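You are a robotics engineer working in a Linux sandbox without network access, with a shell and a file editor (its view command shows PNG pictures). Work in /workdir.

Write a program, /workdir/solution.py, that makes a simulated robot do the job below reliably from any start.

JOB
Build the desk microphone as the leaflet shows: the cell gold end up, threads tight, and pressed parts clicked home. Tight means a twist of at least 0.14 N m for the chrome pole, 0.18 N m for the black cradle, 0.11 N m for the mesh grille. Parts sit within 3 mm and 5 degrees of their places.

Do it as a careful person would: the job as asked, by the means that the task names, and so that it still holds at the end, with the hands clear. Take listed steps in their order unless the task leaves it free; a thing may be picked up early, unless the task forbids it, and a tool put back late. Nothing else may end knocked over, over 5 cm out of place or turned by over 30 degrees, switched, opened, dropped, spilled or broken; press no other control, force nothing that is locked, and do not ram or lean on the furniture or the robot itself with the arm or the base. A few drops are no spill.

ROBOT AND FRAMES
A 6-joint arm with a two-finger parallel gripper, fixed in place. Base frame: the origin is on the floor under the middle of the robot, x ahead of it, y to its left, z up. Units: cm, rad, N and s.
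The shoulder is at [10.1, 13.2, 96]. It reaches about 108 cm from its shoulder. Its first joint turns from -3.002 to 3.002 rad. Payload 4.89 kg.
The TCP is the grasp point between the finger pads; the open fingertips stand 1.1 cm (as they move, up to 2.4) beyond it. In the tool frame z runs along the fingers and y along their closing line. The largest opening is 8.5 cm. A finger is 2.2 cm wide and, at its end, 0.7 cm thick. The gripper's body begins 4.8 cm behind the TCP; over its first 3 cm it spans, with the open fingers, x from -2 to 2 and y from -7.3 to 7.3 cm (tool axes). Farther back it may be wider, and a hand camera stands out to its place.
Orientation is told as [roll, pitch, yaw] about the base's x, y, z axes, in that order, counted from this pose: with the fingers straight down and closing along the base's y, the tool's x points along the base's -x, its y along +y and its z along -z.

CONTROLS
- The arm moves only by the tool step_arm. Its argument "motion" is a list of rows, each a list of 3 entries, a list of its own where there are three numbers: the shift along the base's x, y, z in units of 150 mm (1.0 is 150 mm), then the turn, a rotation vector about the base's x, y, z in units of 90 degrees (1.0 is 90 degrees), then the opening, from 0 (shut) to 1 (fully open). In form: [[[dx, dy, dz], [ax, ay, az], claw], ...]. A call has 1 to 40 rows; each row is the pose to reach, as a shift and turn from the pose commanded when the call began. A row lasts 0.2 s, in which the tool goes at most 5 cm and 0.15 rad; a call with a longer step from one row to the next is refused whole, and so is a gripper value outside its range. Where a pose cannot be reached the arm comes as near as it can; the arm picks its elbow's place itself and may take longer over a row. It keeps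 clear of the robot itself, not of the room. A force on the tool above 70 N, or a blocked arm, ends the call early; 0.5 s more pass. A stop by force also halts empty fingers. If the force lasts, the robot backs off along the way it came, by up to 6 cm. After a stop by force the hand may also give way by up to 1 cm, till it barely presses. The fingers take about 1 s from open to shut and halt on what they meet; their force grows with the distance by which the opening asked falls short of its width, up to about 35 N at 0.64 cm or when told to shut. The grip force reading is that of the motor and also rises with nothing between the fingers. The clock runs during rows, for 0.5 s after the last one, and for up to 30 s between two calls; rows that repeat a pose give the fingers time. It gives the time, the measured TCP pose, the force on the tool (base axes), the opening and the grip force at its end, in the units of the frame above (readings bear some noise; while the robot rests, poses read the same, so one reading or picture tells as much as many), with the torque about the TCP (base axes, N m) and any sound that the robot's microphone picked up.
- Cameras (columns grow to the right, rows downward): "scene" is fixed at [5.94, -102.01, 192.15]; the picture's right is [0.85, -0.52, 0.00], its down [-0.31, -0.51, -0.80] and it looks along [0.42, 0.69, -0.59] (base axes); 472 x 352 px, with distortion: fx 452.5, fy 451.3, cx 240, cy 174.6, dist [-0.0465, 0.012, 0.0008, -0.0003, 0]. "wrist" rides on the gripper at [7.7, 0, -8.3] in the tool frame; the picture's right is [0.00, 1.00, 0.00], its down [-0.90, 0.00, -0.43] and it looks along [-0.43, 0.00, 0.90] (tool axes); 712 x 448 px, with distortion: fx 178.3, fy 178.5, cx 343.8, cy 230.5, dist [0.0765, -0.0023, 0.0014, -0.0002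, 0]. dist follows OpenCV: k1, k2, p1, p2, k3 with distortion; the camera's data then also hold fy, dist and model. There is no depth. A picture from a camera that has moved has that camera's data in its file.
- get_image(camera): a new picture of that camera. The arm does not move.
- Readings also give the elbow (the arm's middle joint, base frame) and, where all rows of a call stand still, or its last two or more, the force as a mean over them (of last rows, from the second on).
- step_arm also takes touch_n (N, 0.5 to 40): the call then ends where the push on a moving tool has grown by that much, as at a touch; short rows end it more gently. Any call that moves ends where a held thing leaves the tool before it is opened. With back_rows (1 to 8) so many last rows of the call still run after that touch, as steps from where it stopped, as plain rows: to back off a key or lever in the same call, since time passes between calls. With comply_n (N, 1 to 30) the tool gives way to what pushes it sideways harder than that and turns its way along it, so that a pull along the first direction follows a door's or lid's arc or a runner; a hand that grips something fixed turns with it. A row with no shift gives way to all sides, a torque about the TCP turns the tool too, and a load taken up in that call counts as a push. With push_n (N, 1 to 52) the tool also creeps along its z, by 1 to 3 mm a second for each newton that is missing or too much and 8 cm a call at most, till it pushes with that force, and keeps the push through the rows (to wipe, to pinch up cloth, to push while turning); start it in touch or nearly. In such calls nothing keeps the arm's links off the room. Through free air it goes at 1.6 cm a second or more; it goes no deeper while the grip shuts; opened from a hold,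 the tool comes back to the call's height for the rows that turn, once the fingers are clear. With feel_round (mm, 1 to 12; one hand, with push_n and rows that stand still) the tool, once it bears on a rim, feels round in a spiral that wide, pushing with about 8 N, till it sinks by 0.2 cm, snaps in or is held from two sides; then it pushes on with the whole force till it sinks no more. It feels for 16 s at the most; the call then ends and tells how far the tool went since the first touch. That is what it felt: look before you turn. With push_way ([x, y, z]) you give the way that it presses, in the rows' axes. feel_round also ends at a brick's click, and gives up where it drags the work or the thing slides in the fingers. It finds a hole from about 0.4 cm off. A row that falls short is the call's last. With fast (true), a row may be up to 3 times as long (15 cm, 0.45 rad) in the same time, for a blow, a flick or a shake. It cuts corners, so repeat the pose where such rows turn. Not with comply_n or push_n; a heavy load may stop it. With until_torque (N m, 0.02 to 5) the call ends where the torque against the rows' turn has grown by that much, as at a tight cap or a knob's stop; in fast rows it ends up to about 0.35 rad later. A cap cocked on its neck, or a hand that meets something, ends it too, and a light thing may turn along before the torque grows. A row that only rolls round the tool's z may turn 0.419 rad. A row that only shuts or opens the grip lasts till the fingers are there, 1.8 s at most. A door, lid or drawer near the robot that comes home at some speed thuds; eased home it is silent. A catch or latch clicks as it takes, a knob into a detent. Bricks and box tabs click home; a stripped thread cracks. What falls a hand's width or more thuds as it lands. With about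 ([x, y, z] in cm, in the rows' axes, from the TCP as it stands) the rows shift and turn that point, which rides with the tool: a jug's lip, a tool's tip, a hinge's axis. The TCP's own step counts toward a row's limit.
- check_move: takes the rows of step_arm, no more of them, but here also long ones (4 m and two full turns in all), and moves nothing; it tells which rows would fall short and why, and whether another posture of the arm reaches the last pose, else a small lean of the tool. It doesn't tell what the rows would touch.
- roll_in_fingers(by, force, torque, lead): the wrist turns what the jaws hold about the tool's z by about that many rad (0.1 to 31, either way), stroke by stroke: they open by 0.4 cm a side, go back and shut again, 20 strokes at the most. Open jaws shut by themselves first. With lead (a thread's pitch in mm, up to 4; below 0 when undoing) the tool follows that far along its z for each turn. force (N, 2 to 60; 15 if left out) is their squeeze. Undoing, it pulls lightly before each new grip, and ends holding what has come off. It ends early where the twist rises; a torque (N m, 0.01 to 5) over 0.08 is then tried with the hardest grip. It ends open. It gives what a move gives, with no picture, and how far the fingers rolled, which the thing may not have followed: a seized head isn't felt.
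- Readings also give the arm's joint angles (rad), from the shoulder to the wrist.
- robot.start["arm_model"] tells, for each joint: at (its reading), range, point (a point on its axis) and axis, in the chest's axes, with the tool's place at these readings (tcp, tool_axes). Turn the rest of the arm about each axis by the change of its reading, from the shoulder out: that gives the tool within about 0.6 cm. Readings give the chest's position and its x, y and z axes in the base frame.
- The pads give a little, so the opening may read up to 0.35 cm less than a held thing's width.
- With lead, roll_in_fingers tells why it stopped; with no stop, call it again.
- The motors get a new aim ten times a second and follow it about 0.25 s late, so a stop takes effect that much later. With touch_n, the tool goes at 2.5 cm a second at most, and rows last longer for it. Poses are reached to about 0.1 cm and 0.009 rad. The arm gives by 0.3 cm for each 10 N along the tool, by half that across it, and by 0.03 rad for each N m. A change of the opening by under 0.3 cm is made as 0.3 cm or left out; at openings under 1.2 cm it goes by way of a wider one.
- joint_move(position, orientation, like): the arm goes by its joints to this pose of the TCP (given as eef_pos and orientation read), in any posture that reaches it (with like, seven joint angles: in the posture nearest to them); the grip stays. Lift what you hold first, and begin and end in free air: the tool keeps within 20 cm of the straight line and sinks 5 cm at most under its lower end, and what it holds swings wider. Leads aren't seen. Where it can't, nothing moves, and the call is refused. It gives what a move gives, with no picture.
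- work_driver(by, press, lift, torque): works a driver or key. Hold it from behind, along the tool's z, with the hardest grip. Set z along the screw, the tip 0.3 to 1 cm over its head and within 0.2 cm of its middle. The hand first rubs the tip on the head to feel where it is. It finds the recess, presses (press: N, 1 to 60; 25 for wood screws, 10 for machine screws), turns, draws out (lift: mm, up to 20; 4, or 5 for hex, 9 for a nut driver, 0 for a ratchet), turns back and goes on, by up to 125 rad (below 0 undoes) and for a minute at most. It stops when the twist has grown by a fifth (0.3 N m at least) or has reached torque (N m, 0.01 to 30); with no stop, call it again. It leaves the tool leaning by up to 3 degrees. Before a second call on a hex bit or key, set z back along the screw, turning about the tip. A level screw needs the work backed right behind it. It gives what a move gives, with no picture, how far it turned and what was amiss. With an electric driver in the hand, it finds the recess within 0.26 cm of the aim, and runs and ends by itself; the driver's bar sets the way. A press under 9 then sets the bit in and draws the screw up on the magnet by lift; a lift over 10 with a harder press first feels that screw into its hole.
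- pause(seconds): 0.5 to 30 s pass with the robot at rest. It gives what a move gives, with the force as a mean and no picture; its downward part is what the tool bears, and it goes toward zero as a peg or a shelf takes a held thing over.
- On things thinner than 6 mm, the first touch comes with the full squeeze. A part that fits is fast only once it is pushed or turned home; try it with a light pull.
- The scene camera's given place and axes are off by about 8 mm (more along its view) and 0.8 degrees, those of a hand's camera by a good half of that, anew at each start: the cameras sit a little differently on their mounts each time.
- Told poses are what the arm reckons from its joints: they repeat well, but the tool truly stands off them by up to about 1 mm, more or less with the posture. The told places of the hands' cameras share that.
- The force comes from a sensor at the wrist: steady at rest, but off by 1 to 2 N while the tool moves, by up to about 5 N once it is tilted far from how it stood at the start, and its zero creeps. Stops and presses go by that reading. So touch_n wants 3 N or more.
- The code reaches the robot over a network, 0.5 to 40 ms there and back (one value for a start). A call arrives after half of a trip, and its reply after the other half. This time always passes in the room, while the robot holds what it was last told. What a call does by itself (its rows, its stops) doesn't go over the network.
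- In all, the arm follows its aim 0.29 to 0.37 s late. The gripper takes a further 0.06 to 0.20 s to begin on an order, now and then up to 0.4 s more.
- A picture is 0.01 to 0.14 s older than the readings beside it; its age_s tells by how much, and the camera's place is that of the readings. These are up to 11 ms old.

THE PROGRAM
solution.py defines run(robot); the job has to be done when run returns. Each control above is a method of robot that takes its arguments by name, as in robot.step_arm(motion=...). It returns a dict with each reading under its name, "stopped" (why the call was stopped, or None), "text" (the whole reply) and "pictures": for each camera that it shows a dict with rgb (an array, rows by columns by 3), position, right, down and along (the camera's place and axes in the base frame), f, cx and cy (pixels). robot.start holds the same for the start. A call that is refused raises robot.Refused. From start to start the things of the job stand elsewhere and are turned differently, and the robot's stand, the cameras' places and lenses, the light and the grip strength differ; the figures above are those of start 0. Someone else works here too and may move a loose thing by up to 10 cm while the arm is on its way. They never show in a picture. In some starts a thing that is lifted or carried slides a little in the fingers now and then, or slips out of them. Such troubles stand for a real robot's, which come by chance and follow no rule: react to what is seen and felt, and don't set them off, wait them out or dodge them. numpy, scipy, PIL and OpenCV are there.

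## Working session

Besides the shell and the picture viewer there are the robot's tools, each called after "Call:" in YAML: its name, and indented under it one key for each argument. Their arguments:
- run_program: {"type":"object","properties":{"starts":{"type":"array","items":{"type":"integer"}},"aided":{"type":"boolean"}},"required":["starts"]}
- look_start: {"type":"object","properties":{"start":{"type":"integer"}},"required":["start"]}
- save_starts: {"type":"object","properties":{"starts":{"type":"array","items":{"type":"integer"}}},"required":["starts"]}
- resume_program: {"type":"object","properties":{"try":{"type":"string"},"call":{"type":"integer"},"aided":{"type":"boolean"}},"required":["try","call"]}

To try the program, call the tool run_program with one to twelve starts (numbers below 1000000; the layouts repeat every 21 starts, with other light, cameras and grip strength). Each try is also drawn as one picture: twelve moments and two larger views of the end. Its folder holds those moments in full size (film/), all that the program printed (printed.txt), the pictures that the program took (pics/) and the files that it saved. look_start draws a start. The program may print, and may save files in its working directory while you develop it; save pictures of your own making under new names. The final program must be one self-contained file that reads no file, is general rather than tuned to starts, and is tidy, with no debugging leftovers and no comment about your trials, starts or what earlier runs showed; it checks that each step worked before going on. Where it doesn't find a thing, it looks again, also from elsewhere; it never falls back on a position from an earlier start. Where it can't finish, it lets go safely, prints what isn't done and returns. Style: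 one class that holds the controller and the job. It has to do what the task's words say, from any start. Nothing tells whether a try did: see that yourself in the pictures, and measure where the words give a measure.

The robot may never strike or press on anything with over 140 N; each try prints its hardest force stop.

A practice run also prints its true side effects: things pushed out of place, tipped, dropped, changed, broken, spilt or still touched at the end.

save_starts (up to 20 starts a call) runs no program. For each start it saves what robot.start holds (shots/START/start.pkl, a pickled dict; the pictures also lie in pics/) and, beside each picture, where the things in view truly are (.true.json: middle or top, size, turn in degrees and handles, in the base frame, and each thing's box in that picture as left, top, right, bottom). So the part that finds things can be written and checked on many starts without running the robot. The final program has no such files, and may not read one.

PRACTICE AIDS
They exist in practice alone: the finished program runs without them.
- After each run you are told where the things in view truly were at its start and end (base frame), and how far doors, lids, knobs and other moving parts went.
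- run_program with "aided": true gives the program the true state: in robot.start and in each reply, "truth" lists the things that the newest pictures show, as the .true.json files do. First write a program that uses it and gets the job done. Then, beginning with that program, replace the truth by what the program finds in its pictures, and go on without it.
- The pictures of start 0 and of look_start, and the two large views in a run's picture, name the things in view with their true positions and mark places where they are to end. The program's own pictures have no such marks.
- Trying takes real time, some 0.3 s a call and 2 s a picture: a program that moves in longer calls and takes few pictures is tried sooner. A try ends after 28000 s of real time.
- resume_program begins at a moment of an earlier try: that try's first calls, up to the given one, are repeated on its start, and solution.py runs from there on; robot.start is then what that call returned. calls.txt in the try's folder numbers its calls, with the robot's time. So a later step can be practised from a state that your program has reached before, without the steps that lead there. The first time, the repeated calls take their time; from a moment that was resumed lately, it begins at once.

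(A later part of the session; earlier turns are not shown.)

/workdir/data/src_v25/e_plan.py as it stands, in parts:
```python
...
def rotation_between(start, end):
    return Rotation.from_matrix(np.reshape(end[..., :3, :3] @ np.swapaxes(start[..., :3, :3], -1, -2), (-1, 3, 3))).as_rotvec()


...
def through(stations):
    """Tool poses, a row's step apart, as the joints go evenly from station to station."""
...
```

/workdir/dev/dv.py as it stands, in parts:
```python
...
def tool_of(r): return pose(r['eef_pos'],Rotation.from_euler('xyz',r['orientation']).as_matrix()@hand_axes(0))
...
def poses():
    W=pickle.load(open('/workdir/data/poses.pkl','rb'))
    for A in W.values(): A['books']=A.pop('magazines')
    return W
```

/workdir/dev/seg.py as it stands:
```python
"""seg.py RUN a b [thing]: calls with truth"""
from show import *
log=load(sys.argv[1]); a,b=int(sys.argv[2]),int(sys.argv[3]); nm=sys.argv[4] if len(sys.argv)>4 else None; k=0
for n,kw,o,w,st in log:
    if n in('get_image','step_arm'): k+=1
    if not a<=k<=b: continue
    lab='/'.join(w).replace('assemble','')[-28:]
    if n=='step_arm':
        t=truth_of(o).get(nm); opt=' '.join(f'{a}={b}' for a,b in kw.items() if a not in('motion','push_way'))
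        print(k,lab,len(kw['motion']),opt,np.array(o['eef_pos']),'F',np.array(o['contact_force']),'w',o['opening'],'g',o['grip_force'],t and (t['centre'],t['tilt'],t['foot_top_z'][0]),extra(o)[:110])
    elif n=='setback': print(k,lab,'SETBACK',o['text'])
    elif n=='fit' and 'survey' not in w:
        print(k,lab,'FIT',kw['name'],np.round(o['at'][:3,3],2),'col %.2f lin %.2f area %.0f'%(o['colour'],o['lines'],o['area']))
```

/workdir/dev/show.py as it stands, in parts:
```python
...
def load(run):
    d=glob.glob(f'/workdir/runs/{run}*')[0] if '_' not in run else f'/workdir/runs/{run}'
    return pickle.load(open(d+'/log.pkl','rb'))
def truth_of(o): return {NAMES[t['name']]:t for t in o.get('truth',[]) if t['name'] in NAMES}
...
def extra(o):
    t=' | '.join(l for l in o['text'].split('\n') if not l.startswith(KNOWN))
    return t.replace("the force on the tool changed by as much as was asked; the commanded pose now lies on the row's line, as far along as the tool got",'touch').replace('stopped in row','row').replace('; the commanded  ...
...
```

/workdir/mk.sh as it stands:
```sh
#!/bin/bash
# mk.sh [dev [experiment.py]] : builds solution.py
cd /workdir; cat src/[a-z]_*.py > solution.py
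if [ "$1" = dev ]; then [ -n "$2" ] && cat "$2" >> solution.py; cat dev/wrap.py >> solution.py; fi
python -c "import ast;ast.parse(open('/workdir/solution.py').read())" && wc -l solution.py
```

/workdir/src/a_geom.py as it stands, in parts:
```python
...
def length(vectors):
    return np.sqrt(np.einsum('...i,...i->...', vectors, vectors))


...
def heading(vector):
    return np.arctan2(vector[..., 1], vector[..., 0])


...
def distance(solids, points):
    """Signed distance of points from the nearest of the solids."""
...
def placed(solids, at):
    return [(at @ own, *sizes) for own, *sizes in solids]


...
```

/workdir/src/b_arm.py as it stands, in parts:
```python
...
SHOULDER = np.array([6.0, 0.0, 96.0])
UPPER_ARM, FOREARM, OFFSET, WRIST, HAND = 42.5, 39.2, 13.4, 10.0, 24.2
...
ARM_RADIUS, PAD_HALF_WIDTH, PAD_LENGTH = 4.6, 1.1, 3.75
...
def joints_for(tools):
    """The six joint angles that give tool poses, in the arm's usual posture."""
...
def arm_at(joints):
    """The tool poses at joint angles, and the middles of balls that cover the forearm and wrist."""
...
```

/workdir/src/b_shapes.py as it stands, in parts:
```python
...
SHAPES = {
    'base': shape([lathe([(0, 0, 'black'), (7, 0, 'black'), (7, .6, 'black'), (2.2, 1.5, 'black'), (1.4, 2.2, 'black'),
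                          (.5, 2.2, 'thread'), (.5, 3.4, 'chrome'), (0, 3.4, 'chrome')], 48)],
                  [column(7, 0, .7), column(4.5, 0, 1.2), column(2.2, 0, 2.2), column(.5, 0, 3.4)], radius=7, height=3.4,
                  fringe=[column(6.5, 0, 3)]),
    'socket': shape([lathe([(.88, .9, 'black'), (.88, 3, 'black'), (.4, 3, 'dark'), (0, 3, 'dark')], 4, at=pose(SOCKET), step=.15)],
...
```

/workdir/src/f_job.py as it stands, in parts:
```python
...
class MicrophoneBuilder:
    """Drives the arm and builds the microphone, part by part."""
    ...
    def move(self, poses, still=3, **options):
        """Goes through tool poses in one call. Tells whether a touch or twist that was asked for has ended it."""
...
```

```bash
cd /workdir/dev; for r in 40 43 46 50 51; do echo == $r; python show.py 026_start$r "(capsule|barrel|cell|shield).*(offer|press)" | grep -v "travel\|settle\|FIT" | sed 's/the tool went since the first touch//; s/it sank and bears again, or is held from two sides/held/; s/q6.*F/F/' | cut -c1-150; done
```

```text
== 40
311 (barrel)/offer/feel_towards 29 touch_n=4 t842 [89.74 10.96 96.59] F [0.0, 0.5, 0.7] Tz 0.04 w 3.74 row 25: touch
312 (barrel)/press 29 touch_n=27 t848 [89.73 10.94 96.46] F [-1.1, 0.9, 18.8] Tz 0.04 w 3.74 heard: snap
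355 (cell)/offer/feel_towards 39 touch_n=4 t956 [ 89.87  10.95 102.  ] F [-0.4, 1.2, 0.2] Tz 0.02 w 1.4 row 33: touch
385 (capsule)/offer/feel_towards 24 touch_n=4 t1020 [ 89.79  10.98 102.3 ] F [0.4, 0.9, -0.7] Tz 0.01 w 2.76 row 15: touch
386 (capsule)/offer 4 push_n=8 feel_round=4 t1038 [ 89.99  11.34 101.82] F [-3.6, -6.3, 5.1] Tz 0.02 w 2.76 : [0.22, 0.38, 0.09]
387 (capsule)/offer 9 push_n=1 t1041 [ 90.    11.39 101.85] F [-2.6, -5.2, 1.2] Tz 0.02 w 2.76 
388 (capsule)/press 29 touch_n=27 t1047 [ 89.91  11.26 101.73] F [-6.9, -10.0, 19.6] Tz 0.02 w 2.76 
388 (capsule)/press SETBACK ('the capsule has not clicked',)
441 (capsule)/offer/feel_towards 24 touch_n=4 t1172 [ 89.77  10.99 101.75] F [0.5, 0.8, 0.4] Tz 0.02 w 2.73 row 19: touch
442 (capsule)/press 29 touch_n=27 t1178 [ 89.79  11.   101.64] F [0.2, 1.5, 21.1] Tz 0.0 w 2.73 heard: snap
== 43
287 (barrel)/offer/feel_towards 28 touch_n=4 t776 [82.61 10.01 96.64] F [0.5, 0.6, 0.3] Tz -0.01 w 3.79 row 23: touch
288 (barrel)/press 29 touch_n=27 t782 [82.6  10.03 96.5 ] F [-4.1, 2.7, 20.8] Tz -0.01 w 3.79 heard: snap
336 (cell)/offer/feel_towards 39 touch_n=4 t902 [ 82.8    9.95 101.87] F [0.7, -0.1, 0.1] Tz -0.01 w 1.4 row 34: touch
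364 (capsule)/offer/feel_towards 24 touch_n=4 t964 [ 82.63   9.99 101.75] F [1.0, 0.8, 0.6] Tz -0.01 w 2.72 row 18: touch
365 (capsule)/press 29 touch_n=27 t971 [ 82.63   9.99 101.64] F [-0.5, 1.3, 21.7] Tz 0.03 w 2.72 heard: snap
495 (shield)/offer/feel_towards 22 touch_n=4 t1332 [76.23 10.86 86.87] F [-1.4, 2.3, 4.3] Tz -0.17 w 1.55 row 18: touch
496 (shield)/press 29 touch_n=27 t1338 [76.18 10.86 86.86] F [-4.6, 1.9, 28.2] Tz -0.18 w 1.55 
496 (shield)/press SETBACK ('the shield has not clicked',)
564 (shield)/offer/feel_towards 22 touch_n=4 t1523 [76.24 10.97 86.9 ] F [-1.1, 1.0, 4.1] Tz -0.08 w 1.55 row 18: touch
565 (shield)/press 29 touch_n=27 t1530 [76.19 10.97 86.89] F [-4.8, 2.0, 29.1] Tz -0.09 w 1.55 
565 (shield)/press SETBACK ('the shield has not clicked',)
632 (shield)/offer/feel_towards 22 touch_n=4 t1709 [76.31 10.93 88.32] F [-0.5, 1.6, 4.5] Tz -0.13 w 1.55 row 8: touch
633 (shield)/offer 4 push_n=8 feel_round=4 t1726 [76.29 10.88 88.31] F [-0.9, 2.2, 9.5] Tz -0.15 w 1.55 : [-0.01, -0.06, 0.0]
634 (shield)/offer 9 push_n=1 t1729 [76.26 10.89 88.75] F [-1.2, 2.1, 2.8] Tz -0.18 w 1.55 
634 (shield)/offer SETBACK ('the shield does not go in',)
== 46
244 (barrel)/offer/feel_towards 28 touch_n=4 t633 [84.56 16.62 98.5 ] F [0.4, 0.2, -2.2] Tz 0.0 w 3.8 row 10: touch
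245 (barrel)/offer 4 push_n=8 feel_round=4 t652 [84.57 16.73 96.54] F [0.7, -0.4, 5.5] Tz 0.0 w 3.76 : [0.02, 0.1, -0.01]
246 (barrel)/offer 9 push_n=1 t654 [84.57 16.72 96.55] F [0.4, 0.3, -0.2] Tz 0.0 w 3.76 
247 (barrel)/press 29 touch_n=27 t661 [84.57 16.68 96.4 ] F [-1.0, -1.3, 19.8] Tz 0.03 w 3.76 heard: snap
275 (cell)/offer/feel_towards 39 touch_n=4 t721 [ 84.55  16.58 101.95] F [-0.4, 1.4, 0.9] Tz 0.03 w 1.44 row 33: touch
304 (capsule)/offer/feel_towards 24 touch_n=4 t783 [ 84.52  16.55 103.3 ] F [-0.1, 0.7, 1.3] Tz 0.02 w 2.72 row 9: touch
305 (capsule)/offer 4 push_n=8 feel_round=4 t789 [ 84.25  16.78 102.49] F [-0.3, 0.7, 1.1] Tz 0.02 w 2.72 : [-0.34, 0.2, -0.8] | row 4: held
306 (capsule)/offer 9 push_n=1 t792 [ 84.26  16.78 102.49] F [0.0, 0.5, 1.0] Tz 0.02 w 2.72 
307 (capsule)/press 29 touch_n=27 t798 [ 84.31  16.75 102.37] F [-0.8, 0.3, 20.7] Tz 0.01 w 2.72 
307 (capsule)/press SETBACK ('the capsule has not clicked',)
358 (capsule)/offer/feel_towards 24 touch_n=4 t913 [ 84.61  16.61 102.35] F [0.5, 1.3, 0.7] Tz 0.03 w 2.75 row 15: touch
359 (capsule)/offer 4 push_n=8 feel_round=4 t931 [ 84.62  16.69 101.76] F [-3.6, -0.7, 8.3] Tz 0.0 w 2.75 : [0.0, 0.09, 0.0]
360 (capsule)/offer 9 push_n=1 t933 [ 84.64  16.68 101.78] F [-3.0, -1.1, -0.6] Tz 0.01 w 2.75 
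361 (capsule)/press 29 touch_n=27 t940 [ 84.63  16.67 101.73] F [-5.0, -1.1, 22.0] Tz 0.01 w 2.75 
361 (capsule)/press SETBACK ('the capsule has not clicked',)
411 (capsule)/offer/feel_towards 25 touch_n=4 t1053 [ 84.46  16.57 102.34] F [0.7, 0.5, 0.9] Tz 0.01 w 2.75 row 15: touch
412 (capsule)/offer 4 push_n=8 feel_round=4 t1056 [ 84.47  16.57 101.77] F [0.3, 0.3, 1.9] Tz 0.0 w 2.75 : [0.03, 0.02, -0.57] | row 4: held
413 (capsule)/offer 9 push_n=1 t1058 [ 84.48  16.58 101.77] F [0.5, 0.2, 2.4] Tz 0.01 w 2.75 
414 (capsule)/press 29 touch_n=27 t1064 [ 84.49  16.59 101.62] F [-0.1, 0.3, 22.2] Tz -0.04 w 2.75 heard: snap
== 50
268 (barrel)/offer/feel_towards 28 touch_n=4 t720 [79.67  3.08 96.45] F [0.6, 0.3, 1.4] Tz 0.0 w 3.76 row 23: touch
269 (barrel)/press 29 touch_n=27 t726 [79.68  3.14 96.32] F [-3.0, 1.1, 22.9] Tz 0.01 w 3.76 heard: snap
297 (cell)/offer/feel_towards 39 touch_n=4 t787 [ 79.57   3.11 101.95] F [0.1, -0.1, 1.6] Tz -0.02 w 1.41 row 33: touch
328 (capsule)/offer/feel_towards 24 touch_n=4 t852 [ 79.63   3.08 101.75] F [-0.1, 0.3, 1.8] Tz 0.0 w 2.79 row 19: touch
329 (capsule)/press 29 touch_n=27 t859 [ 79.63   3.1  101.57] F [-1.9, 0.2, 23.2] Tz 0.01 w 2.79 heard: snap
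458 (shield)/offer/feel_towards 22 touch_n=4 t1212 [78.73 -3.39 88.39] F [1.4, -1.6, 1.5] Tz 0.14 w 1.56 row 8: touch
459 (shield)/offer 4 push_n=8 feel_round=4 t1217 [78.84 -3.18 87.08] F [1.3, -1.5, 2.9] Tz 0.16 w 1.56 : [0.13, 0.2, -1.29] | row 4: held
460 (shield)/offer 9 push_n=1 t1220 [78.83 -3.18 87.22] F [1.0, -1.6, 0.9] Tz 0.11 w 1.56 
461 (shield)/press 29 touch_n=27 t1226 [78.83 -3.18 86.94] F [-2.5, 1.2, 24.1] Tz 0.23 w 1.56 heard: snap
== 51
293 (barrel)/offer/feel_towards 28 touch_n=4 t760 [84.66 10.16 97.52] F [-0.7, 0.0, 0.4] Tz 0.01 w 3.76 row 17: touch
294 (barrel)/offer 4 push_n=8 feel_round=4 t777 [84.69 10.12 97.48] F [-2.8, 1.4, 8.9] Tz -0.01 w 3.76 : [0.02, -0.03, -0.04]
295 (barrel)/offer 9 push_n=1 t780 [84.69 10.12 97.5 ] F [-1.2, 0.4, -0.5] Tz 0.01 w 3.76 
295 (barrel)/offer SETBACK ('the barrel does not go in',)
348 (barrel)/offer/feel_towards 28 touch_n=4 t901 [84.6  10.19 96.54] F [-0.5, 0.1, 0.8] Tz 0.01 w 3.76 row 23: touch
349 (barrel)/press 29 touch_n=27 t908 [84.58 10.18 96.41] F [-2.5, -0.2, 20.4] Tz 0.04 w 3.76 heard: snap
381 (cell)/offer/feel_towards 39 touch_n=4 t982 [ 84.6   10.13 101.92] F [-0.3, 0.0, 0.5] Tz 0.01 w 1.41 row 33: touch
409 (capsule)/offer/feel_towards 25 touch_n=4 t1040 [ 84.6   10.14 101.81] F [-0.5, 0.1, 1.0] Tz 0.03 w 2.81 row 21: touch
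410 (capsule)/press 29 touch_n=27 t1047 [ 84.58  10.14 101.67] F [-1.8, 0.1, 21.4] Tz 0.03 w 2.81 heard: snap
531 (shield)/offer/feel_towards 22 touch_n=4 t1369 [83.38  3.76 88.64] F [-1.2, 2.2, 2.3] Tz -0.19 w 1.56 row 5: touch
532 (shield)/offer 4 push_n=8 feel_round=4 t1373 [83.35  3.75 87.62] F [-1.3, 2.4, 3.1] Tz -0.21 w 1.56 : [-0.01, -0.01, -1.03] | row 4: held
533 (shield)/offer 9 push_n=1 t1376 [83.36  3.73 87.74] F [-1.7, 1.8, 0.9] Tz -0.21 w 1.56 
534 (shield)/press 29 touch_n=27 t1382 [83.33  3.74 87.46] F [-5.8, 4.1, 21.9] Tz -0.16 w 1.56 heard: snap
```

```bash
cd /workdir/dev; for r in 43 46 50 51; do echo == $r; python show.py 026_start$r "shield.* fit" | cut -c1-180; done; python seg.py 026_start43 486 496 shield | cut -c1-200; python seg.py 026_start46 560 569 shield | cut -c1-200
```

```text
== 43
473 (shield)/fetch_shield/find_socket FIT socket moved [0. 0. 0.] 0.9deg err None tilt None col 2.57 lin 0.37 area 2782
479 (shield)/fetch_shield/confirm/refit FIT shield moved [0.2 0.5 0. ] 4.7deg err [ 0.8 -0.2  0.5] tilt 0 col 2.35 lin 0.54 area 3489
482 (shield)/fetch_shield/take/confirm/refit FIT shield moved [13.4 -2.6  0. ] 0.0deg err [14.2 -2.8  0.5] tilt 0 col 1.71 lin 0.50 area 2268
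491 (shield)/offer/refit FIT base moved [-0.2  0.6  0. ] 0.0deg err [0.9 0.3 0. ] tilt 0 col 2.89 lin 0.46 area 7563
542 (shield)/fetch_shield/find_socket FIT socket moved [-0.  0.  0.] 1.7deg err None tilt None col 2.49 lin 0.40 area 2839
548 (shield)/fetch_shield/confirm/refit FIT shield moved [ 0.3 -0.   0. ] 0.8deg err [0.7 0.1 0.5] tilt 0 col 2.22 lin 0.51 area 2754
551 (shield)/fetch_shield/take/confirm/refit FIT shield moved [15.8 -3.8  0. ] 0.0deg err [16.4 -3.7  0.5] tilt 0 col 1.85 lin 0.50 area 2162
560 (shield)/offer/refit FIT base moved [0.1 2.  0. ] 0.0deg err [0.5 0.8 0. ] tilt 0 col 2.89 lin 0.47 area 7101
611 (shield)/fetch_shield/find_socket FIT socket moved [0. 0. 0.] 0.1deg err None tilt None col 2.52 lin 0.38 area 2843
617 (shield)/fetch_shield/confirm/refit FIT shield moved [-0.1 -1.7  0. ] 1.6deg err [ 0.6 -1.7  0.5] tilt 0 col 2.53 lin 0.48 area 2563
620 (shield)/fetch_shield/take/confirm/refit FIT shield moved [ 7.  -0.3  0. ] 0.0deg err [ 7.6 -2.   0.5] tilt 0 col 1.56 lin 0.49 area 2187
629 (shield)/offer/refit FIT base moved [0.2 2.3 0. ] 0.0deg err [0.9 1.  0. ] tilt 0 col 2.86 lin 0.46 area 7003
== 46
555 (shield)/fetch_shield/find_socket FIT socket moved [0. 0. 0.] 1.5deg err None tilt None col 2.87 lin 0.29 area 2393
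561 (shield)/fetch_shield/confirm/refit FIT shield moved [ 0.2 -0.8  0. ] 1.4deg err [-0.6  0.1  0.5] tilt 0 col 2.70 lin 0.49 area 4362
564 (shield)/fetch_shield/take/confirm/refit FIT shield moved [21.4  7.6  0. ] 0.0deg err [20.8  7.8  0.5] tilt 0 col 2.02 lin 0.44 area 2150
610 (shield)/fetch_shield/find_socket FIT socket moved [0. 0. 0.] 0.2deg err None tilt None col 2.85 lin 0.28 area 2411
650 (shield)/fetch_shield/find_socket FIT socket moved [0. 0. 0.] 0.3deg err None tilt None col 2.88 lin 0.28 area 2410
== 50
436 (shield)/fetch_shield/find_socket FIT socket moved [0. 0. 0.] 0.4deg err None tilt None col 2.66 lin 0.34 area 2696
442 (shield)/fetch_shield/confirm/refit FIT shield moved [ 0.1 -0.6  0. ] 0.2deg err [-0.1 -0.   0.5] tilt 0 col 2.41 lin 0.55 area 3578
445 (shield)/fetch_shield/take/confirm/refit FIT shield moved [2.9 0.6 0. ] 0.0deg err [2.8 0.5 0.5] tilt 0 col 1.98 lin 0.53 area 1852
454 (shield)/offer/refit FIT base moved [0.4 0.7 0. ] 0.0deg err [0.5 0.1 0. ] tilt 0 col 2.87 lin 0.47 area 6888
469 (shield) FIT shield moved [ 0.   0.  -9.5] 0.0deg err [ -1.1   0.3 -11. ] tilt 0 col 2.79 lin 0.40 area 8102
== 51
510 (shield)/fetch_shield/find_socket FIT socket moved [0. 0. 0.] 0.5deg err None tilt None col 2.89 lin 0.32 area 2205
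516 (shield)/fetch_shield/confirm/refit FIT shield moved [-0.5 -0.2  0. ] 0.8deg err [0.7 0.1 0.5] tilt 0 col 2.38 lin 0.52 area 2351
519 (shield)/fetch_shield/take/confirm/refit FIT shield moved [-0.1  0.7  0. ] 0.0deg err [0.6 0.9 0.5] tilt 0 col 1.25 lin 0.50 area 1234
528 (shield)/offer/refit FIT base moved [1.3 0.8 0. ] 0.0deg err [2.4 1.6 0. ] tilt 0 col 2.83 lin 0.45 area 5993
542 (shield) FIT shield moved [  0.    0.  -11.4] 0.0deg err [  0.7   1.  -12.9] tilt 0 col 2.75 lin 0.38 area 6716
486 d/take/close_on/feel_towards 16 touch_n=4 [ 83.17 -18.79  85.98] F [-1.4  1.5  3.2] w 3.28 g 0.1 ([82.9, -18.7, 92.2], 0, 80.8) 
487 ch_shield/take/close_on/grip 1  [ 83.17 -18.79  85.99] F [-1.1  1.6  3.2] w 1.55 g 44.2 ([82.9, -18.7, 92.2], 0, 80.8) 
489 eld)/fetch_shield/take/glide 6  [ 83.17 -18.8   88.95] F [-0.5  1.6  2.4] w 1.55 g 44.0 ([82.9, -18.7, 95.1], 0, 83.8) 
490 (shield)/offer/travel 22  [76.32 10.82 90.72] F [-1.3  1.6  2.5] w 1.55 g 44.2 ([76.0, 10.9, 96.9], 0, 85.5) 
491 (shield)/offer/refit FIT base [82.69 10.03 80.  ] col 2.89 lin 0.46 area 7563
492 (shield)/offer/settle/glide 5  [76.16 10.84 88.75] F [-1.   1.8  2.8] w 1.55 g 44.1 ([75.9, 10.9, 94.9], 0, 83.6) 
493 (shield)/offer/settle/glide 4  [76.33 10.8  88.82] F [-1.3  1.5  2.9] w 1.55 g 44.1 ([76.0, 10.9, 95.0], 0, 83.7) 
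494 (shield)/offer/settle/glide 4  [76.29 10.84 88.79] F [-1.1  1.1  2.9] w 1.55 g 43.7 ([76.0, 10.9, 95.0], 0, 83.6) 
495 (shield)/offer/feel_towards 22 touch_n=4 [76.23 10.86 86.87] F [-1.4  2.3  4.3] w 1.55 g 44.3 ([76.0, 10.9, 93.1], 1, 81.7) row 18: touch
496 (shield)/press 29 touch_n=27 [76.18 10.86 86.86] F [-4.6  1.9 28.2] w 1.55 g 44.2 ([75.8, 11.0, 93.0], 0, 81.7) 
496 (shield)/press SETBACK ('the shield has not clicked',)
560 etch_shield/look_down/travel 9  [ 78.7  -16.06 107.49] F [-0.2 -0.5 -0.3] w 8.47 g 0.1 ([78.8, -16.2, 92.1], 0, 80.8) hardest press of base, trunk or arm so far: 49 N
561 )/fetch_shield/confirm/refit FIT shield [ 78.74 -16.19  80.8 ] col 2.70 lin 0.49 area 4362
562 _shield/take/approach/travel 23  [ 63.43 -14.1  106.74] F [-0.9 -1.9  0.3] w 3.33 g 0.1 ([78.8, -16.2, 92.1], 0, 80.8) hardest press of base, trunk or arm so far: 49 N
563 _shield/take/approach/travel 22  [ 75.2  -17.46  89.71] F [-1.9 -3.3  1.2] w 3.29 g 0.0 ([78.8, -16.2, 92.1], 0, 80.8) hardest press of base, trunk or arm so far: 49 N
564 ch_shield/take/confirm/refit FIT shield [ 80.88 -15.42  80.8 ] col 2.02 lin 0.44 area 2150
565 d/take/close_on/settle/glide 5  [ 77.57 -16.66  89.42] F [-1.8 -3.1  1.2] w 3.33 g 0.0 ([78.8, -16.2, 92.1], 0, 80.8) hardest press of base, trunk or arm so far: 49 N
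566 d/take/close_on/settle/glide 4  [ 77.63 -16.63  89.33] F [-1.9 -3.4  0.9] w 3.33 g 0.0 ([78.8, -16.2, 92.1], 0, 80.8) hardest press of base, trunk or arm so far: 49 N
567 d/take/close_on/settle/glide 4  [ 77.58 -16.55  89.38] F [-1.8 -3.2  1.1] w 3.33 g 0.1 ([78.8, -16.2, 92.1], 0, 80.8) hardest press of base, trunk or arm so far: 49 N
568 d/take/close_on/feel_towards 15 touch_n=4 [ 79.97 -15.82  86.02] F [-2.1 -2.8  1.5] w 3.33 g 0.0 ([88.9, -14.4, 81.9], 98, 79.5) hardest press of base, trunk or arm so far: 49 N
569 ch_shield/take/close_on/grip 1  [ 79.99 -15.84  86.27] F [-1.4 -2.8  6.5] w 0.0 g 16.8 ([88.9, -14.3, 81.9], 97, 79.5) hardest press of base, trunk or arm so far: 49 N
```

```bash
cd /workdir/dev; python seg.py 026_start44 28 44 pole | cut -c1-230; python seg.py 026_start46 452 463 grille | cut -c1-250; python show.py 026_start46 "shield.*(step_arm|setback)" | tail -22 | cut -c1-220 | grep -v "find_socket"
```

```text
28 le)/fetch/take/confirm/refit FIT pole [ 92.02 -23.36  81.1 ] col 1.90 lin 0.33 area 1014
29 h/take/close_on/settle/glide 4  [ 90.39 -28.46  86.01] F [0.1 0.1 0. ] w 3.92 g 0.0 ([91.0, -27.1, 81.1], 90, 80.0) 
30 h/take/close_on/settle/glide 4  [ 90.34 -28.32  86.  ] F [ 0.5 -0.1 -0.1] w 3.92 g 0.0 ([91.0, -27.1, 81.1], 90, 80.0) 
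31 h/take/close_on/settle/glide 4  [ 90.4  -28.45  86.05] F [ 0.4 -0.2  0.2] w 3.92 g 0.0 ([91.0, -27.1, 81.1], 90, 80.0) 
32 h/take/close_on/feel_towards 14 touch_n=4 [ 90.8  -26.96  82.86] F [ 0.3  0.3 -0.4] w 3.92 g 0.0 ([91.0, -27.1, 81.1], 90, 80.0) 
33 le)/fetch/take/close_on/grip 1  [ 90.81 -26.96  82.87] F [0.7 0.  0.2] w 2.2 g 34.5 ([90.8, -27.0, 81.1], 90, 79.9) 
35 (pole)/fetch/take/glide 6  [ 90.8  -26.97  85.84] F [ 0.2  0.3 -2. ] w 2.2 g 35.0 ([90.8, -27.0, 84.1], 90, 82.9) 
36 (pole)/fetch/set_down/travel 23  [ 83.    -7.91 106.34] F [-0.1  0.  -0.7] w 2.2 g 34.5 ([83.5, -9.4, 105.6], 35, 101.5) 
37 (pole)/fetch/set_down/travel 16  [ 86.29 -21.76  86.88] F [0.7 1.  0.5] w 2.2 g 35.3 ([86.3, -23.5, 87.0], 0, 83.0) 
39 /fetch/set_down/feel_towards 22 touch_n=4 [ 86.41 -21.77  83.84] F [0.8 0.8 2.4] w 2.2 g 34.1 ([86.4, -23.5, 84.0], 0, 80.0) row 14: touch
40 )/fetch/set_down/let_go/grip 1  [ 86.41 -21.77  83.83] F [0.9 1.2 1.7] w 3.88 g 0.0 ([86.5, -23.5, 83.9], 0, 80.0) 
41 /fetch/set_down/let_go/glide 6  [ 86.34 -20.27  84.57] F [0.9 0.4 1.4] w 3.88 g 0.0 ([86.5, -23.5, 83.9], 0, 80.0) out of reach, approached as far as the arm can: row 2 (row 2: the arm would meet the robot's body; short by 1.
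42 )/fetch/take/approach/travel 23  [ 86.41 -20.31  85.2 ] F [0.6 1.6 1.2] w 3.88 g 0.1 ([86.5, -23.5, 83.9], 0, 80.0) out of reach, approached as far as the arm can: row 1 (row 1: the arm would meet the robot's body; short by 1.
42 )/fetch/take/approach/travel SETBACK ('a move was refused: row 1 steps farther than a row can; nothing moved',)
43 survey/tour/travel 23  [ 89.95 -29.27  86.25] F [ 39.9 -58.6 -16.6] w 6.56 g 0.0 ([90.8, -25.7, 82.3], 72, 79.6) stops so far: 1 | row 4: the arm was blocked (arm near the robot's body)
43 survey/tour/travel SETBACK ("stopped in row 4: the arm was blocked (arm near the robot's body); the commanded pose is now the measured one",)
43 survey/tour/travel SETBACK ('there is no clear way',)
452 h/take/close_on/settle/glide 4  [82.13 51.71 86.66] F [-0.1 -2.5  0.4] w 6.04 g 0.0 ([86.3, 50.5, 82.2], 90, 79.1) 
453 h/take/close_on/feel_towards 16 touch_n=4 [84.21 51.15 82.92] F [-0.1 -2.4  0.6] w 6.04 g 0.2 ([86.3, 50.5, 82.2], 90, 79.1) 
454 le)/fetch/take/close_on/grip 1  [84.23 51.11 82.93] F [-0.3 -2.3  0.6] w 4.2 g 26.0 ([86.4, 50.5, 82.1], 90, 79.1) 
456 (grille)/fetch/take/glide 6  [84.22 51.11 85.95] F [ 0.1 -2.8 -0.5] w 4.2 g 26.5 ([86.4, 50.5, 85.1], 90, 82.1) 
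457 rille)/fetch/set_down/travel 23  [69.57 38.18 89.92] F [0.  0.3 0.1] w 4.2 g 26.6 ([70.3, 39.7, 88.3], 113, 84.5) 
458 rille)/fetch/set_down/travel 20  [78.85 42.19 85.93] F [-2.3  1.4  0.9] w 4.2 g 26.1 ([77.7, 44.1, 85.1], 90, 82.1) 
460 /fetch/set_down/feel_towards 22 touch_n=4 [79.09 42.29 83.3 ] F [-2.   1.8  0.9] w 4.2 g 26.4 ([78.0, 44.2, 82.5], 90, 79.4) the forearm leant on something, up to 44 N | hardest press of base, trunk or arm so far: 44 N
461 )/fetch/set_down/let_go/grip 1  [79.11 42.32 83.28] F [-2.   1.6  1.7] w 6.0 g 0.0 ([78.3, 44.0, 82.2], 90, 79.1) the forearm leant on something, up to 49 N | hardest press of base, trunk or arm so far: 49 N
462 /fetch/set_down/let_go/glide 7  [80.05 40.09 86.06] F [-2.1  2.   1.2] w 6.0 g 0.0 ([78.3, 44.0, 82.2], 90, 79.1) the forearm leant on something, up to 49 N | hardest press of base, trunk or arm so far: 49 N
463 )/fetch/take/approach/travel 23  [75.89 47.37 86.7 ] F [ 1.4 -1.6  0.7] w 6.0 g 0.1 ([78.3, 44.0, 82.2], 90, 79.1) hardest press of base, trunk or arm so far: 49 N
611 (shield)/fetch_shield/look_down/travel 23  t1594 [ 91.73 -14.94  94.27] q6 -0.98 F [-5.3, -4.2, 4.9] Tz 0.15 w 8.51 the forearm leant on something, up to 24 N | hardest press of base, trunk or arm so far: 49 N | stop
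611 (shield)/fetch_shield/look_down/travel SETBACK ('stopped in row 21: the arm was blocked; the commanded pose is now the measured one',)
651 (shield)/fetch_shield/look_down/travel 23  t1702 [ 91.79 -14.91  95.88] q6 -0.98 F [-5.9, -4.2, 4.1] Tz 0.08 w 8.51 the forearm leant on something, up to 58 N | hardest press of base, trunk or arm so far: 49 N | stop
651 (shield)/fetch_shield/look_down/travel SETBACK ('stopped in row 22: the arm was blocked (forearm on something outside); the commanded pose is now the measured one',)
```

```bash
cd /workdir/dev; cat > t26.py <<'E'
from show import *
for run,ks in (('026_start44',(39,41,42)),('026_start46',(458,460,611))):
    log=load(run);k=0
    for n,kw,o,w,st in log:
        if n in('get_image','step_arm'): k+=1
        if n=='step_arm' and k in ks:
            t=tool_of(o); print(run,k,o['joint angles'],joints_for(t),'elbow',o['elbow'],'z',t[:3,2]); print('   ',extra(o)[:420])
            B=arm_at(joints_for(t))[1]
            for nm,at in st['things'].items():
                d=distance(placed(SHAPES[nm].bulk,at),B)-ARM_RADIUS
                if d.min()<5: print('   ',nm,d.min().round(1),d.argmin(),B[d.argmin()])
            print('    table',(B[:,2]-80-ARM_RADIUS).min().round(1),B[:,2].argmin(),B[B[:,2].argmin()])
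E
python t26.py; ls /workdir/runs/026_start46/film /workdir/runs/026_start44/film
```

```text
026_start44 39 [-0.166, 1.127, 0.0, 1.087, 2.564, 2.672, -1.955] [-0.17  1.13  1.09  2.57  2.67 -1.96] elbow [43.99, -5.7, 114.2] z [ 0.01 -0.91 -0.42]
    row 14: touch
    leaflet 3.6 20 [86.32 -8.91 89.86]
    base 2.4 12 [75.14  2.01 89.95]
    shield 4.3 7 [ 74.48 -13.29  90.64]
    block 3.8 7 [ 74.48 -13.29  90.64]
    cell 3.7 7 [ 74.48 -13.29  90.64]
    table 5.3 20 [86.32 -8.91 89.86]
026_start44 41 [-0.147, 1.108, 0.0, 1.096, 2.52, 2.679, -1.915] [-0.15  1.11  1.1   2.52  2.68 -1.92] elbow [43.71, -4.9, 114.99] z [ 0.01 -0.91 -0.42]
    out of reach, approached as far as the arm can: row 2 (row 2: the arm would meet the robot's body; short by 1.0 cm and 0.0 rad)
    leaflet 4.0 20 [86.25 -7.41 90.59]
    base 3.5 12 [74.9   3.32 91.08]
    shield 4.6 7 [ 74.55 -11.99  91.7 ]
    block 4.9 7 [ 74.55 -11.99  91.7 ]
    table 6.0 20 [86.25 -7.41 90.59]
026_start44 42 [-0.148, 1.1, 0.0, 1.096, 2.512, 2.679, -1.916] [-0.15  1.1   1.1   2.52  2.68 -1.92] elbow [43.58, -4.89, 115.29] z [ 0.01 -0.91 -0.42]
    out of reach, approached as far as the arm can: row 1 (row 1: the arm would meet the robot's body; short by 1.8 cm and 0.0 rad)
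    leaflet 4.2 20 [86.32 -7.45 91.22]
    base 4.1 12 [74.98  3.28 91.7 ]
    shield 4.2 7 [ 74.62 -12.03  92.33]
    table 6.6 20 [86.32 -7.45 91.22]
026_start46 458 [0.225, 1.018, 0.0, 0.803, 1.651, 1.077, -1.915] [ 0.22  1.02  0.8   1.65  1.08 -1.92] elbow [41.11, 8.69, 118.3] z [-0.25  0.43 -0.87]
    
    capsule 3.8 7 [ 78.68  14.78 108.61]
    table 13.7 20 [82.4  36.09 98.25]
026_start46 460 [0.223, 1.047, 0.0, 0.824, 1.712, 1.07, -1.92] [ 0.22  1.04  0.83  1.72  1.07 -1.92] elbow [41.69, 8.8, 117.32] z [-0.24  0.44 -0.87]
    the forearm leant on something, up to 44 N | hardest press of base, trunk or arm so far: 44 N
    capsule 1.7 7 [ 78.61  14.68 105.82]
    barrel 3.6 7 [ 78.61  14.68 105.82]
    cell 3.1 7 [ 78.61  14.68 105.82]
    table 11.0 20 [82.48 36.07 95.61]
026_start46 611 [-0.59, 1.185, 0.0, 1.129, 3.773, 0.44, -0.979] [-0.59  1.18  1.13  3.78  0.44 -0.98] elbow [39.1, -21.3, 111.98] z [ 0.86  0.52 -0.05]
    the forearm leant on something, up to 24 N | hardest press of base, trunk or arm so far: 49 N | stops so far: 1 | row 21: the arm was blocked
    books 4.4 12 [ 69.94 -26.7   83.47]
    table -1.1 12 [ 69.94 -26.7   83.47]
/workdir/runs/026_start44/film:
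00_0s.png
01_6s.png
02_14s.png
03_26s.png
04_64s.png
05_71s.png
06_80s.png
07_86s.png
08_92s.png
09_104s.png
10_111s.png
11_116s.png

/workdir/runs/026_start46/film:
00_0s.png
01_65s.png
02_124s.png
03_183s.png
04_263s.png
05_374s.png
06_593s.png
07_818s.png
08_1015s.png
09_1203s.png
10_1483s.png
11_1702s.png
```

```bash
cd /workdir/dev; python - <<'E'
from show import *
log=load('026_start46');k=0
for n,kw,o,w,st in log:
    if n in('get_image','step_arm'): k+=1
    if n=='step_arm' and 456<=k<=470:
        T=truth_of(o); print(k,o['time_s'],[(a,T[a]['centre'],T[a]['tilt']) for a in('base','capsule','barrel','shield') if a in T],o['joint angles'])
im=[cv2.imread(f'/workdir/runs/026_start46/film/{f}.png') for f in('09_1203s','08_1015s')]
print(im[0].shape); cv2.imwrite('/workdir/pics/a.png',np.hstack(im))
E
```

```text
456 1168.8 [('base', [84.6, 16.7, 81.7], 0), ('capsule', [84.6, 16.6, 100.2], 0), ('barrel', [84.6, 16.6, 95.2], 0), ('shield', [78.8, -16.2, 92.1], 0)] [0.527, 1.112, 0.0, 0.763, 2.258, 1.93, 0.721]
457 1174.1 [('base', [84.6, 16.7, 81.7], 0), ('capsule', [84.6, 16.6, 100.2], 0), ('barrel', [84.6, 16.6, 95.2], 0), ('shield', [78.8, -16.2, 92.1], 0)] [0.325, 0.642, 0.0, 1.37, 2.077, 1.468, -0.757]
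458 1178.7 [('base', [84.6, 16.7, 81.7], 0), ('capsule', [84.6, 16.6, 100.2], 0), ('barrel', [84.6, 16.6, 95.2], 0), ('shield', [78.8, -16.2, 92.1], 0)] [0.225, 1.018, 0.0, 0.803, 1.651, 1.077, -1.915]
460 1183.9 [('base', [84.6, 16.6, 81.7], 0), ('capsule', [84.6, 16.6, 100.2], 0), ('barrel', [84.6, 16.6, 95.2], 0), ('shield', [78.8, -16.2, 92.1], 0)] [0.223, 1.047, 0.0, 0.824, 1.712, 1.07, -1.92]
461 1185.1 [('base', [84.6, 16.6, 81.7], 0), ('capsule', [84.6, 16.7, 100.2], 0), ('barrel', [84.6, 16.7, 95.2], 0), ('shield', [78.8, -16.2, 92.1], 0)] [0.223, 1.049, 0.0, 0.822, 1.712, 1.07, -1.922]
462 1187.1 [('base', [84.6, 16.6, 81.7], 0), ('capsule', [84.6, 16.6, 100.2], 0), ('barrel', [84.6, 16.6, 95.2], 0), ('shield', [78.8, -16.2, 92.1], 0)] [0.197, 1.028, 0.0, 0.775, 1.62, 1.077, -1.943]
463 1194.6 [('base', [84.6, 16.6, 81.7], 0), ('capsule', [84.6, 16.6, 100.2], 0), ('barrel', [84.6, 16.6, 95.2], 0), ('shield', [78.8, -16.2, 92.1], 0)] [0.637, 1.124, 0.0, 0.689, 1.7, 2.347, -1.41]
465 1196.2 [('base', [84.6, 16.6, 81.7], 0), ('capsule', [84.6, 16.6, 100.2], 0), ('barrel', [84.6, 16.6, 95.2], 0), ('shield', [78.8, -16.2, 92.1], 0)] [0.635, 1.129, 0.0, 0.688, 1.707, 2.347, -1.414]
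466 1197.7 [('base', [84.6, 16.6, 81.7], 0), ('capsule', [84.6, 16.6, 100.2], 0), ('barrel', [84.6, 16.6, 95.2], 0), ('shield', [78.8, -16.2, 92.1], 0)] [0.635, 1.134, 0.0, 0.681, 1.703, 2.347, -1.412]
467 1199.1 [('base', [84.6, 16.6, 81.7], 0), ('capsule', [84.6, 16.6, 100.2], 0), ('barrel', [84.6, 16.6, 95.2], 0), ('shield', [78.8, -16.2, 92.1], 0)] [0.639, 1.138, 0.0, 0.674, 1.688, 2.356, -1.396]
468 1203.1 [('base', [84.6, 16.6, 81.7], 0), ('capsule', [84.6, 16.6, 100.2], 0), ('barrel', [84.6, 16.6, 95.2], 0), ('shield', [78.8, -16.2, 92.1], 0)] [0.599, 1.14, 0.0, 0.759, 1.824, 2.351, -1.463]
469 1205.2 [('base', [84.6, 16.6, 81.7], 0), ('capsule', [84.6, 16.6, 100.2], 0), ('barrel', [84.6, 16.6, 95.2], 0), ('shield', [78.8, -16.2, 92.1], 0)] [0.599, 1.14, 0.0, 0.759, 1.824, 2.351, -1.463]
(400, 640, 3)
```

View /workdir/pics/a.png

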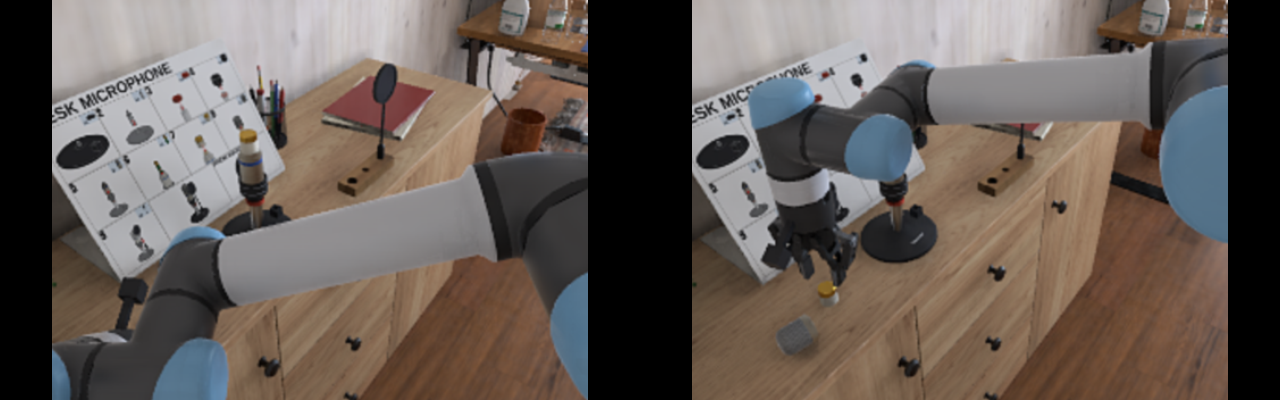

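```bash
cd /workdir; cat > dev/ex4.py <<'E'


def joints_of(end, link_angle, swing, roll):
    v = np.array(end, float) - SHOULDER
    first = heading(v); ahead, above = length(v[:2]), v[2]
    elbow = np.arccos((ahead**2 + above**2 - UPPER_ARM**2 - FOREARM**2) / (2*UPPER_ARM*FOREARM))
    lift = np.arctan2(ahead, above) - np.arctan2(FOREARM*np.sin(elbow), UPPER_ARM + FOREARM*np.cos(elbow))
    return np.array([first, lift, elbow, lift + elbow + np.pi/2 - link_angle, swing, roll])

def EXPERIMENT(robot):
    import pickle
    b = MicrophoneBuilder(robot)
    def go(q):
        P = through([joints_for(b.tool), q])
        for k in range(0, len(P), 20):
            try: b.move(P[k:k+20])
            except Setback as e: print('   ', e); return False
        return True
    def rows_to(poses):
        tool = b.tool
        return [[(s).tolist(), w.tolist(), 1.0] for s, w in zip((poses[:, :3, 3] - tool[:3, 3]) / 15, rotation_between(tool, poses) / (np.pi / 2))]
    out = []
    for bend in (0, .5, 1, 1.5, 2, 2.5, 3, 3.5, 4):
        go(np.array([0, -.2, 1.3, bend, np.pi/2, 0]))
        for roll in np.arange(-2.75, 2.8, .785):
            for side in (1, -1):
                q0 = joints_for(b.tool); Q = [q0 + (np.array([0,0,0,0,0,1]) * (roll - q0[5]) * k / 6) for k in range(1, 7)]
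                for k in range(1, 29):
                    q = Q[5].copy(); q[4] = np.pi/2 + side * .05 * k; Q.append(q)
                try: t = robot.check_move(motion=rows_to(arm_at(np.array(Q))[0]))['text']
                except robot.Refused as e: t = 'refused %s' % e
                out.append((q0, roll, side, np.array(Q), t))
    pickle.dump(out, open('self.pkl', 'wb'))
    print(out[0][-1][:300])
    go(np.array([0, -.2, 1.3, 2, np.pi/2, 0]))
    for label, xy, link, swing in (('end', (71, 38), .6, 1.0), ('cap', (65.5, -32), 0., 1.57), ('cap45', (65.5, -32), .8, .9), ('side', (65.5, -50), 1.2, .5)):
        go(joints_of((*xy, 112), link, swing, 0)); go(joints_of((*xy, 90), link, swing, 0))
        for z in np.arange(89.7, 82, -.3):
            ok = go(joints_of((*xy, z), link, swing, 0))
            if not ok or 'leant' in b.reply['text']:
                q = np.array(b.reply['joint angles'])[[0,1,3,4,5,6]]; B = arm_at(q)[1]
                print(label, 'z %.1f' % z, q, b.reply['text'].split('\n')[-3:], np.round(B[[0,7,8,11,12,13,16,20]], 1).tolist()); robot.get_image(camera='scene'); break
        go(joints_of((*xy, 112), link, swing, 0))
E
./mk.sh dev dev/ex4.py
```

```text
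1355 solution.py
```

Call:
run_program:
  starts: [48]
  aided: true

```text
start 48: the program ran to its end; ended at 142 s after 208 calls; force stops 2, the hardest at 94 N; side effects: none; picture: runs/027_start48/film.png
truly, at the start (base frame, cm): round stand base middle [79.7, 20.7, 81.7], turned -95.0 degrees; red damping ring middle [88.0, -3.9, 80.4], turned -90.0 degrees; green cell middle [84.4, -12.4, 82.5], turned -136.0 degrees; chrome pole middle [73.1, 9.4, 81.1], turned 11.0 degrees; black cradle middle [85.6, 44.1, 82.1], turned 2.0 degrees; microphone barrel middle [77.5, 50.7, 81.9], turned 93.0 degrees; gold topped capsule middle [78.7, 42.6, 81.5], turned -80.0 degrees; mesh grille middle [82.3, 34.7, 82.1], turned 173.0 degrees; pop shield middle [78.7, -9.7, 92.1], turned 4.0 degrees
truly, at the end (base frame, cm): round stand base middle [79.7, 20.7, 81.7], turned -95.0 degrees; red damping ring middle [88.0, -3.9, 80.4], turned -90.0 degrees; green cell middle [84.4, -12.4, 82.5], turned -136.0 degrees; chrome pole middle [73.1, 9.4, 81.1], turned 11.0 degrees; black cradle middle [85.6, 44.1, 82.1], turned 2.0 degrees; microphone barrel middle [77.5, 50.7, 81.9], turned 93.0 degrees; gold topped capsule middle [78.7, 42.6, 81.5], turned -80.0 degrees; mesh grille middle [82.3, 34.7, 82.1], turned 173.0 degrees; pop shield middle [78.7, -9.7, 92.1], turned 4.0 degrees; paperback middle [87.9, -35.7, 81.7], turned 56.0 degrees; paperback middle [88.0, -35.0, 80.6], turned 67.0 degrees; pen middle [99.9, -7.8, 87.5], turned 91.0 degrees; pencil middle [102.8, -6.5, 88.9], turned 150.0 degrees; pen middle [97.6, -6.5, 87.5], turned 29.0 degrees; pencil middle [97.3, -3.4, 88.9], turned -29.0 degrees; pen middle [102.5,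 -3.6, 87.5], turned -152.0 degrees
every row is in reach
    stopped in row 4: the arm was blocked (hand on something outside); the commanded pose is now the measured one
end z 84.9 [ 0.536  1.309  0.777  2.993  1.033 -0.042] ['chest axes: [[1.0, -0.0003, -0.0004], [0.0003, 1.0, -0.0001], [0.0004, 0.0001, 1.0]]', 'stops so far: 1', 'stopped in row 4: the arm was blocked (hand on something outside); the commanded pose is now the measured one'] [[68.0, 37.7, 89.2], [71.5, 36.8, 87.7], [70.1, 39.2, 87.7], [65.5, 47.0, 87.7], [62.7, 49.3, 86.1], [64.3, 50.2, 88.5], [68.4, 51.5, 96.6], [72.3, 60.9, 90.3]]
cap z 86.1 [-4.920e-01  1.155e+00  1.166e+00  3.894e+00  1.566e+00  3.000e-03] ['chest position: [-0.04, 0.04, 96.0]', 'chest axes: [[1.0, 0.0, 0.0003], [0.0, 1.0, -0.0003], [-0.0003, 0.0003, 1.0]]', 'stops so far: 1'] [[63.9, -30.3, 88.5], [64.7, -33.5, 86.4], [66.0, -31.0, 86.4], [70.3, -23.1, 86.4], [71.9, -20.1, 84.4], [71.9, -20.1, 87.4], [70.1, -19.2, 96.4], [80.7, -24.8, 96.5]]
    stopped in row 3: the force on the tool passed its limit at 72 N (the readings are from after the stop); the commanded pose is now the measured one
cap45 z 89.1 [-0.476  1.072  1.196  3.021  0.977 -0.068] ['chest axes: [[1.0, -0.0006, 0.0001], [0.0006, 1.0, 0.0002], [-0.0001, -0.0002, 1.0]]', 'stops so far: 2, the hardest at 72 N', 'stopped in row 3: the force on the tool passed its limit at 72 N (the readings are from after the stop); the commanded pose is now the measured one'] [[64.2, -29.2, 93.1], [65.1, -32.5, 91.2], [66.3, -30.0, 91.2], [70.5, -22.0, 91.2], [70.7, -18.3, 89.8], [72.7, -19.3, 91.8], [77.0, -22.8, 99.2], [86.1, -19.9, 92.0]]
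    stopped in row 2: the force on the tool passed its limit at 94 N (the readings are from after the stop); the commanded pose is now the measured one
side z 89.7 [-0.684  1.283  0.641  2.335  0.592 -0.044] ['chest axes: [[1.0, -0.0003, 0.0002], [0.0003, 1.0, -0.0001], [-0.0002, 0.0001, 1.0]]', 'stops so far: 3, the hardest at 94 N', 'stopped in row 2: the force on the tool passed its limit at 94 N (the readings are from after the stop); the commanded pose is now the measured one'] [[64.4, -46.7, 95.5], [65.0, -50.4, 94.5], [66.7, -48.2, 94.5], [72.4, -41.2, 94.5], [73.1, -37.4, 93.7], [75.3, -39.2, 94.9], [80.3, -45.4, 99.5], [88.6, -39.4, 93.4]]
calls 60 pics 4 cpu 1 wall 43
```

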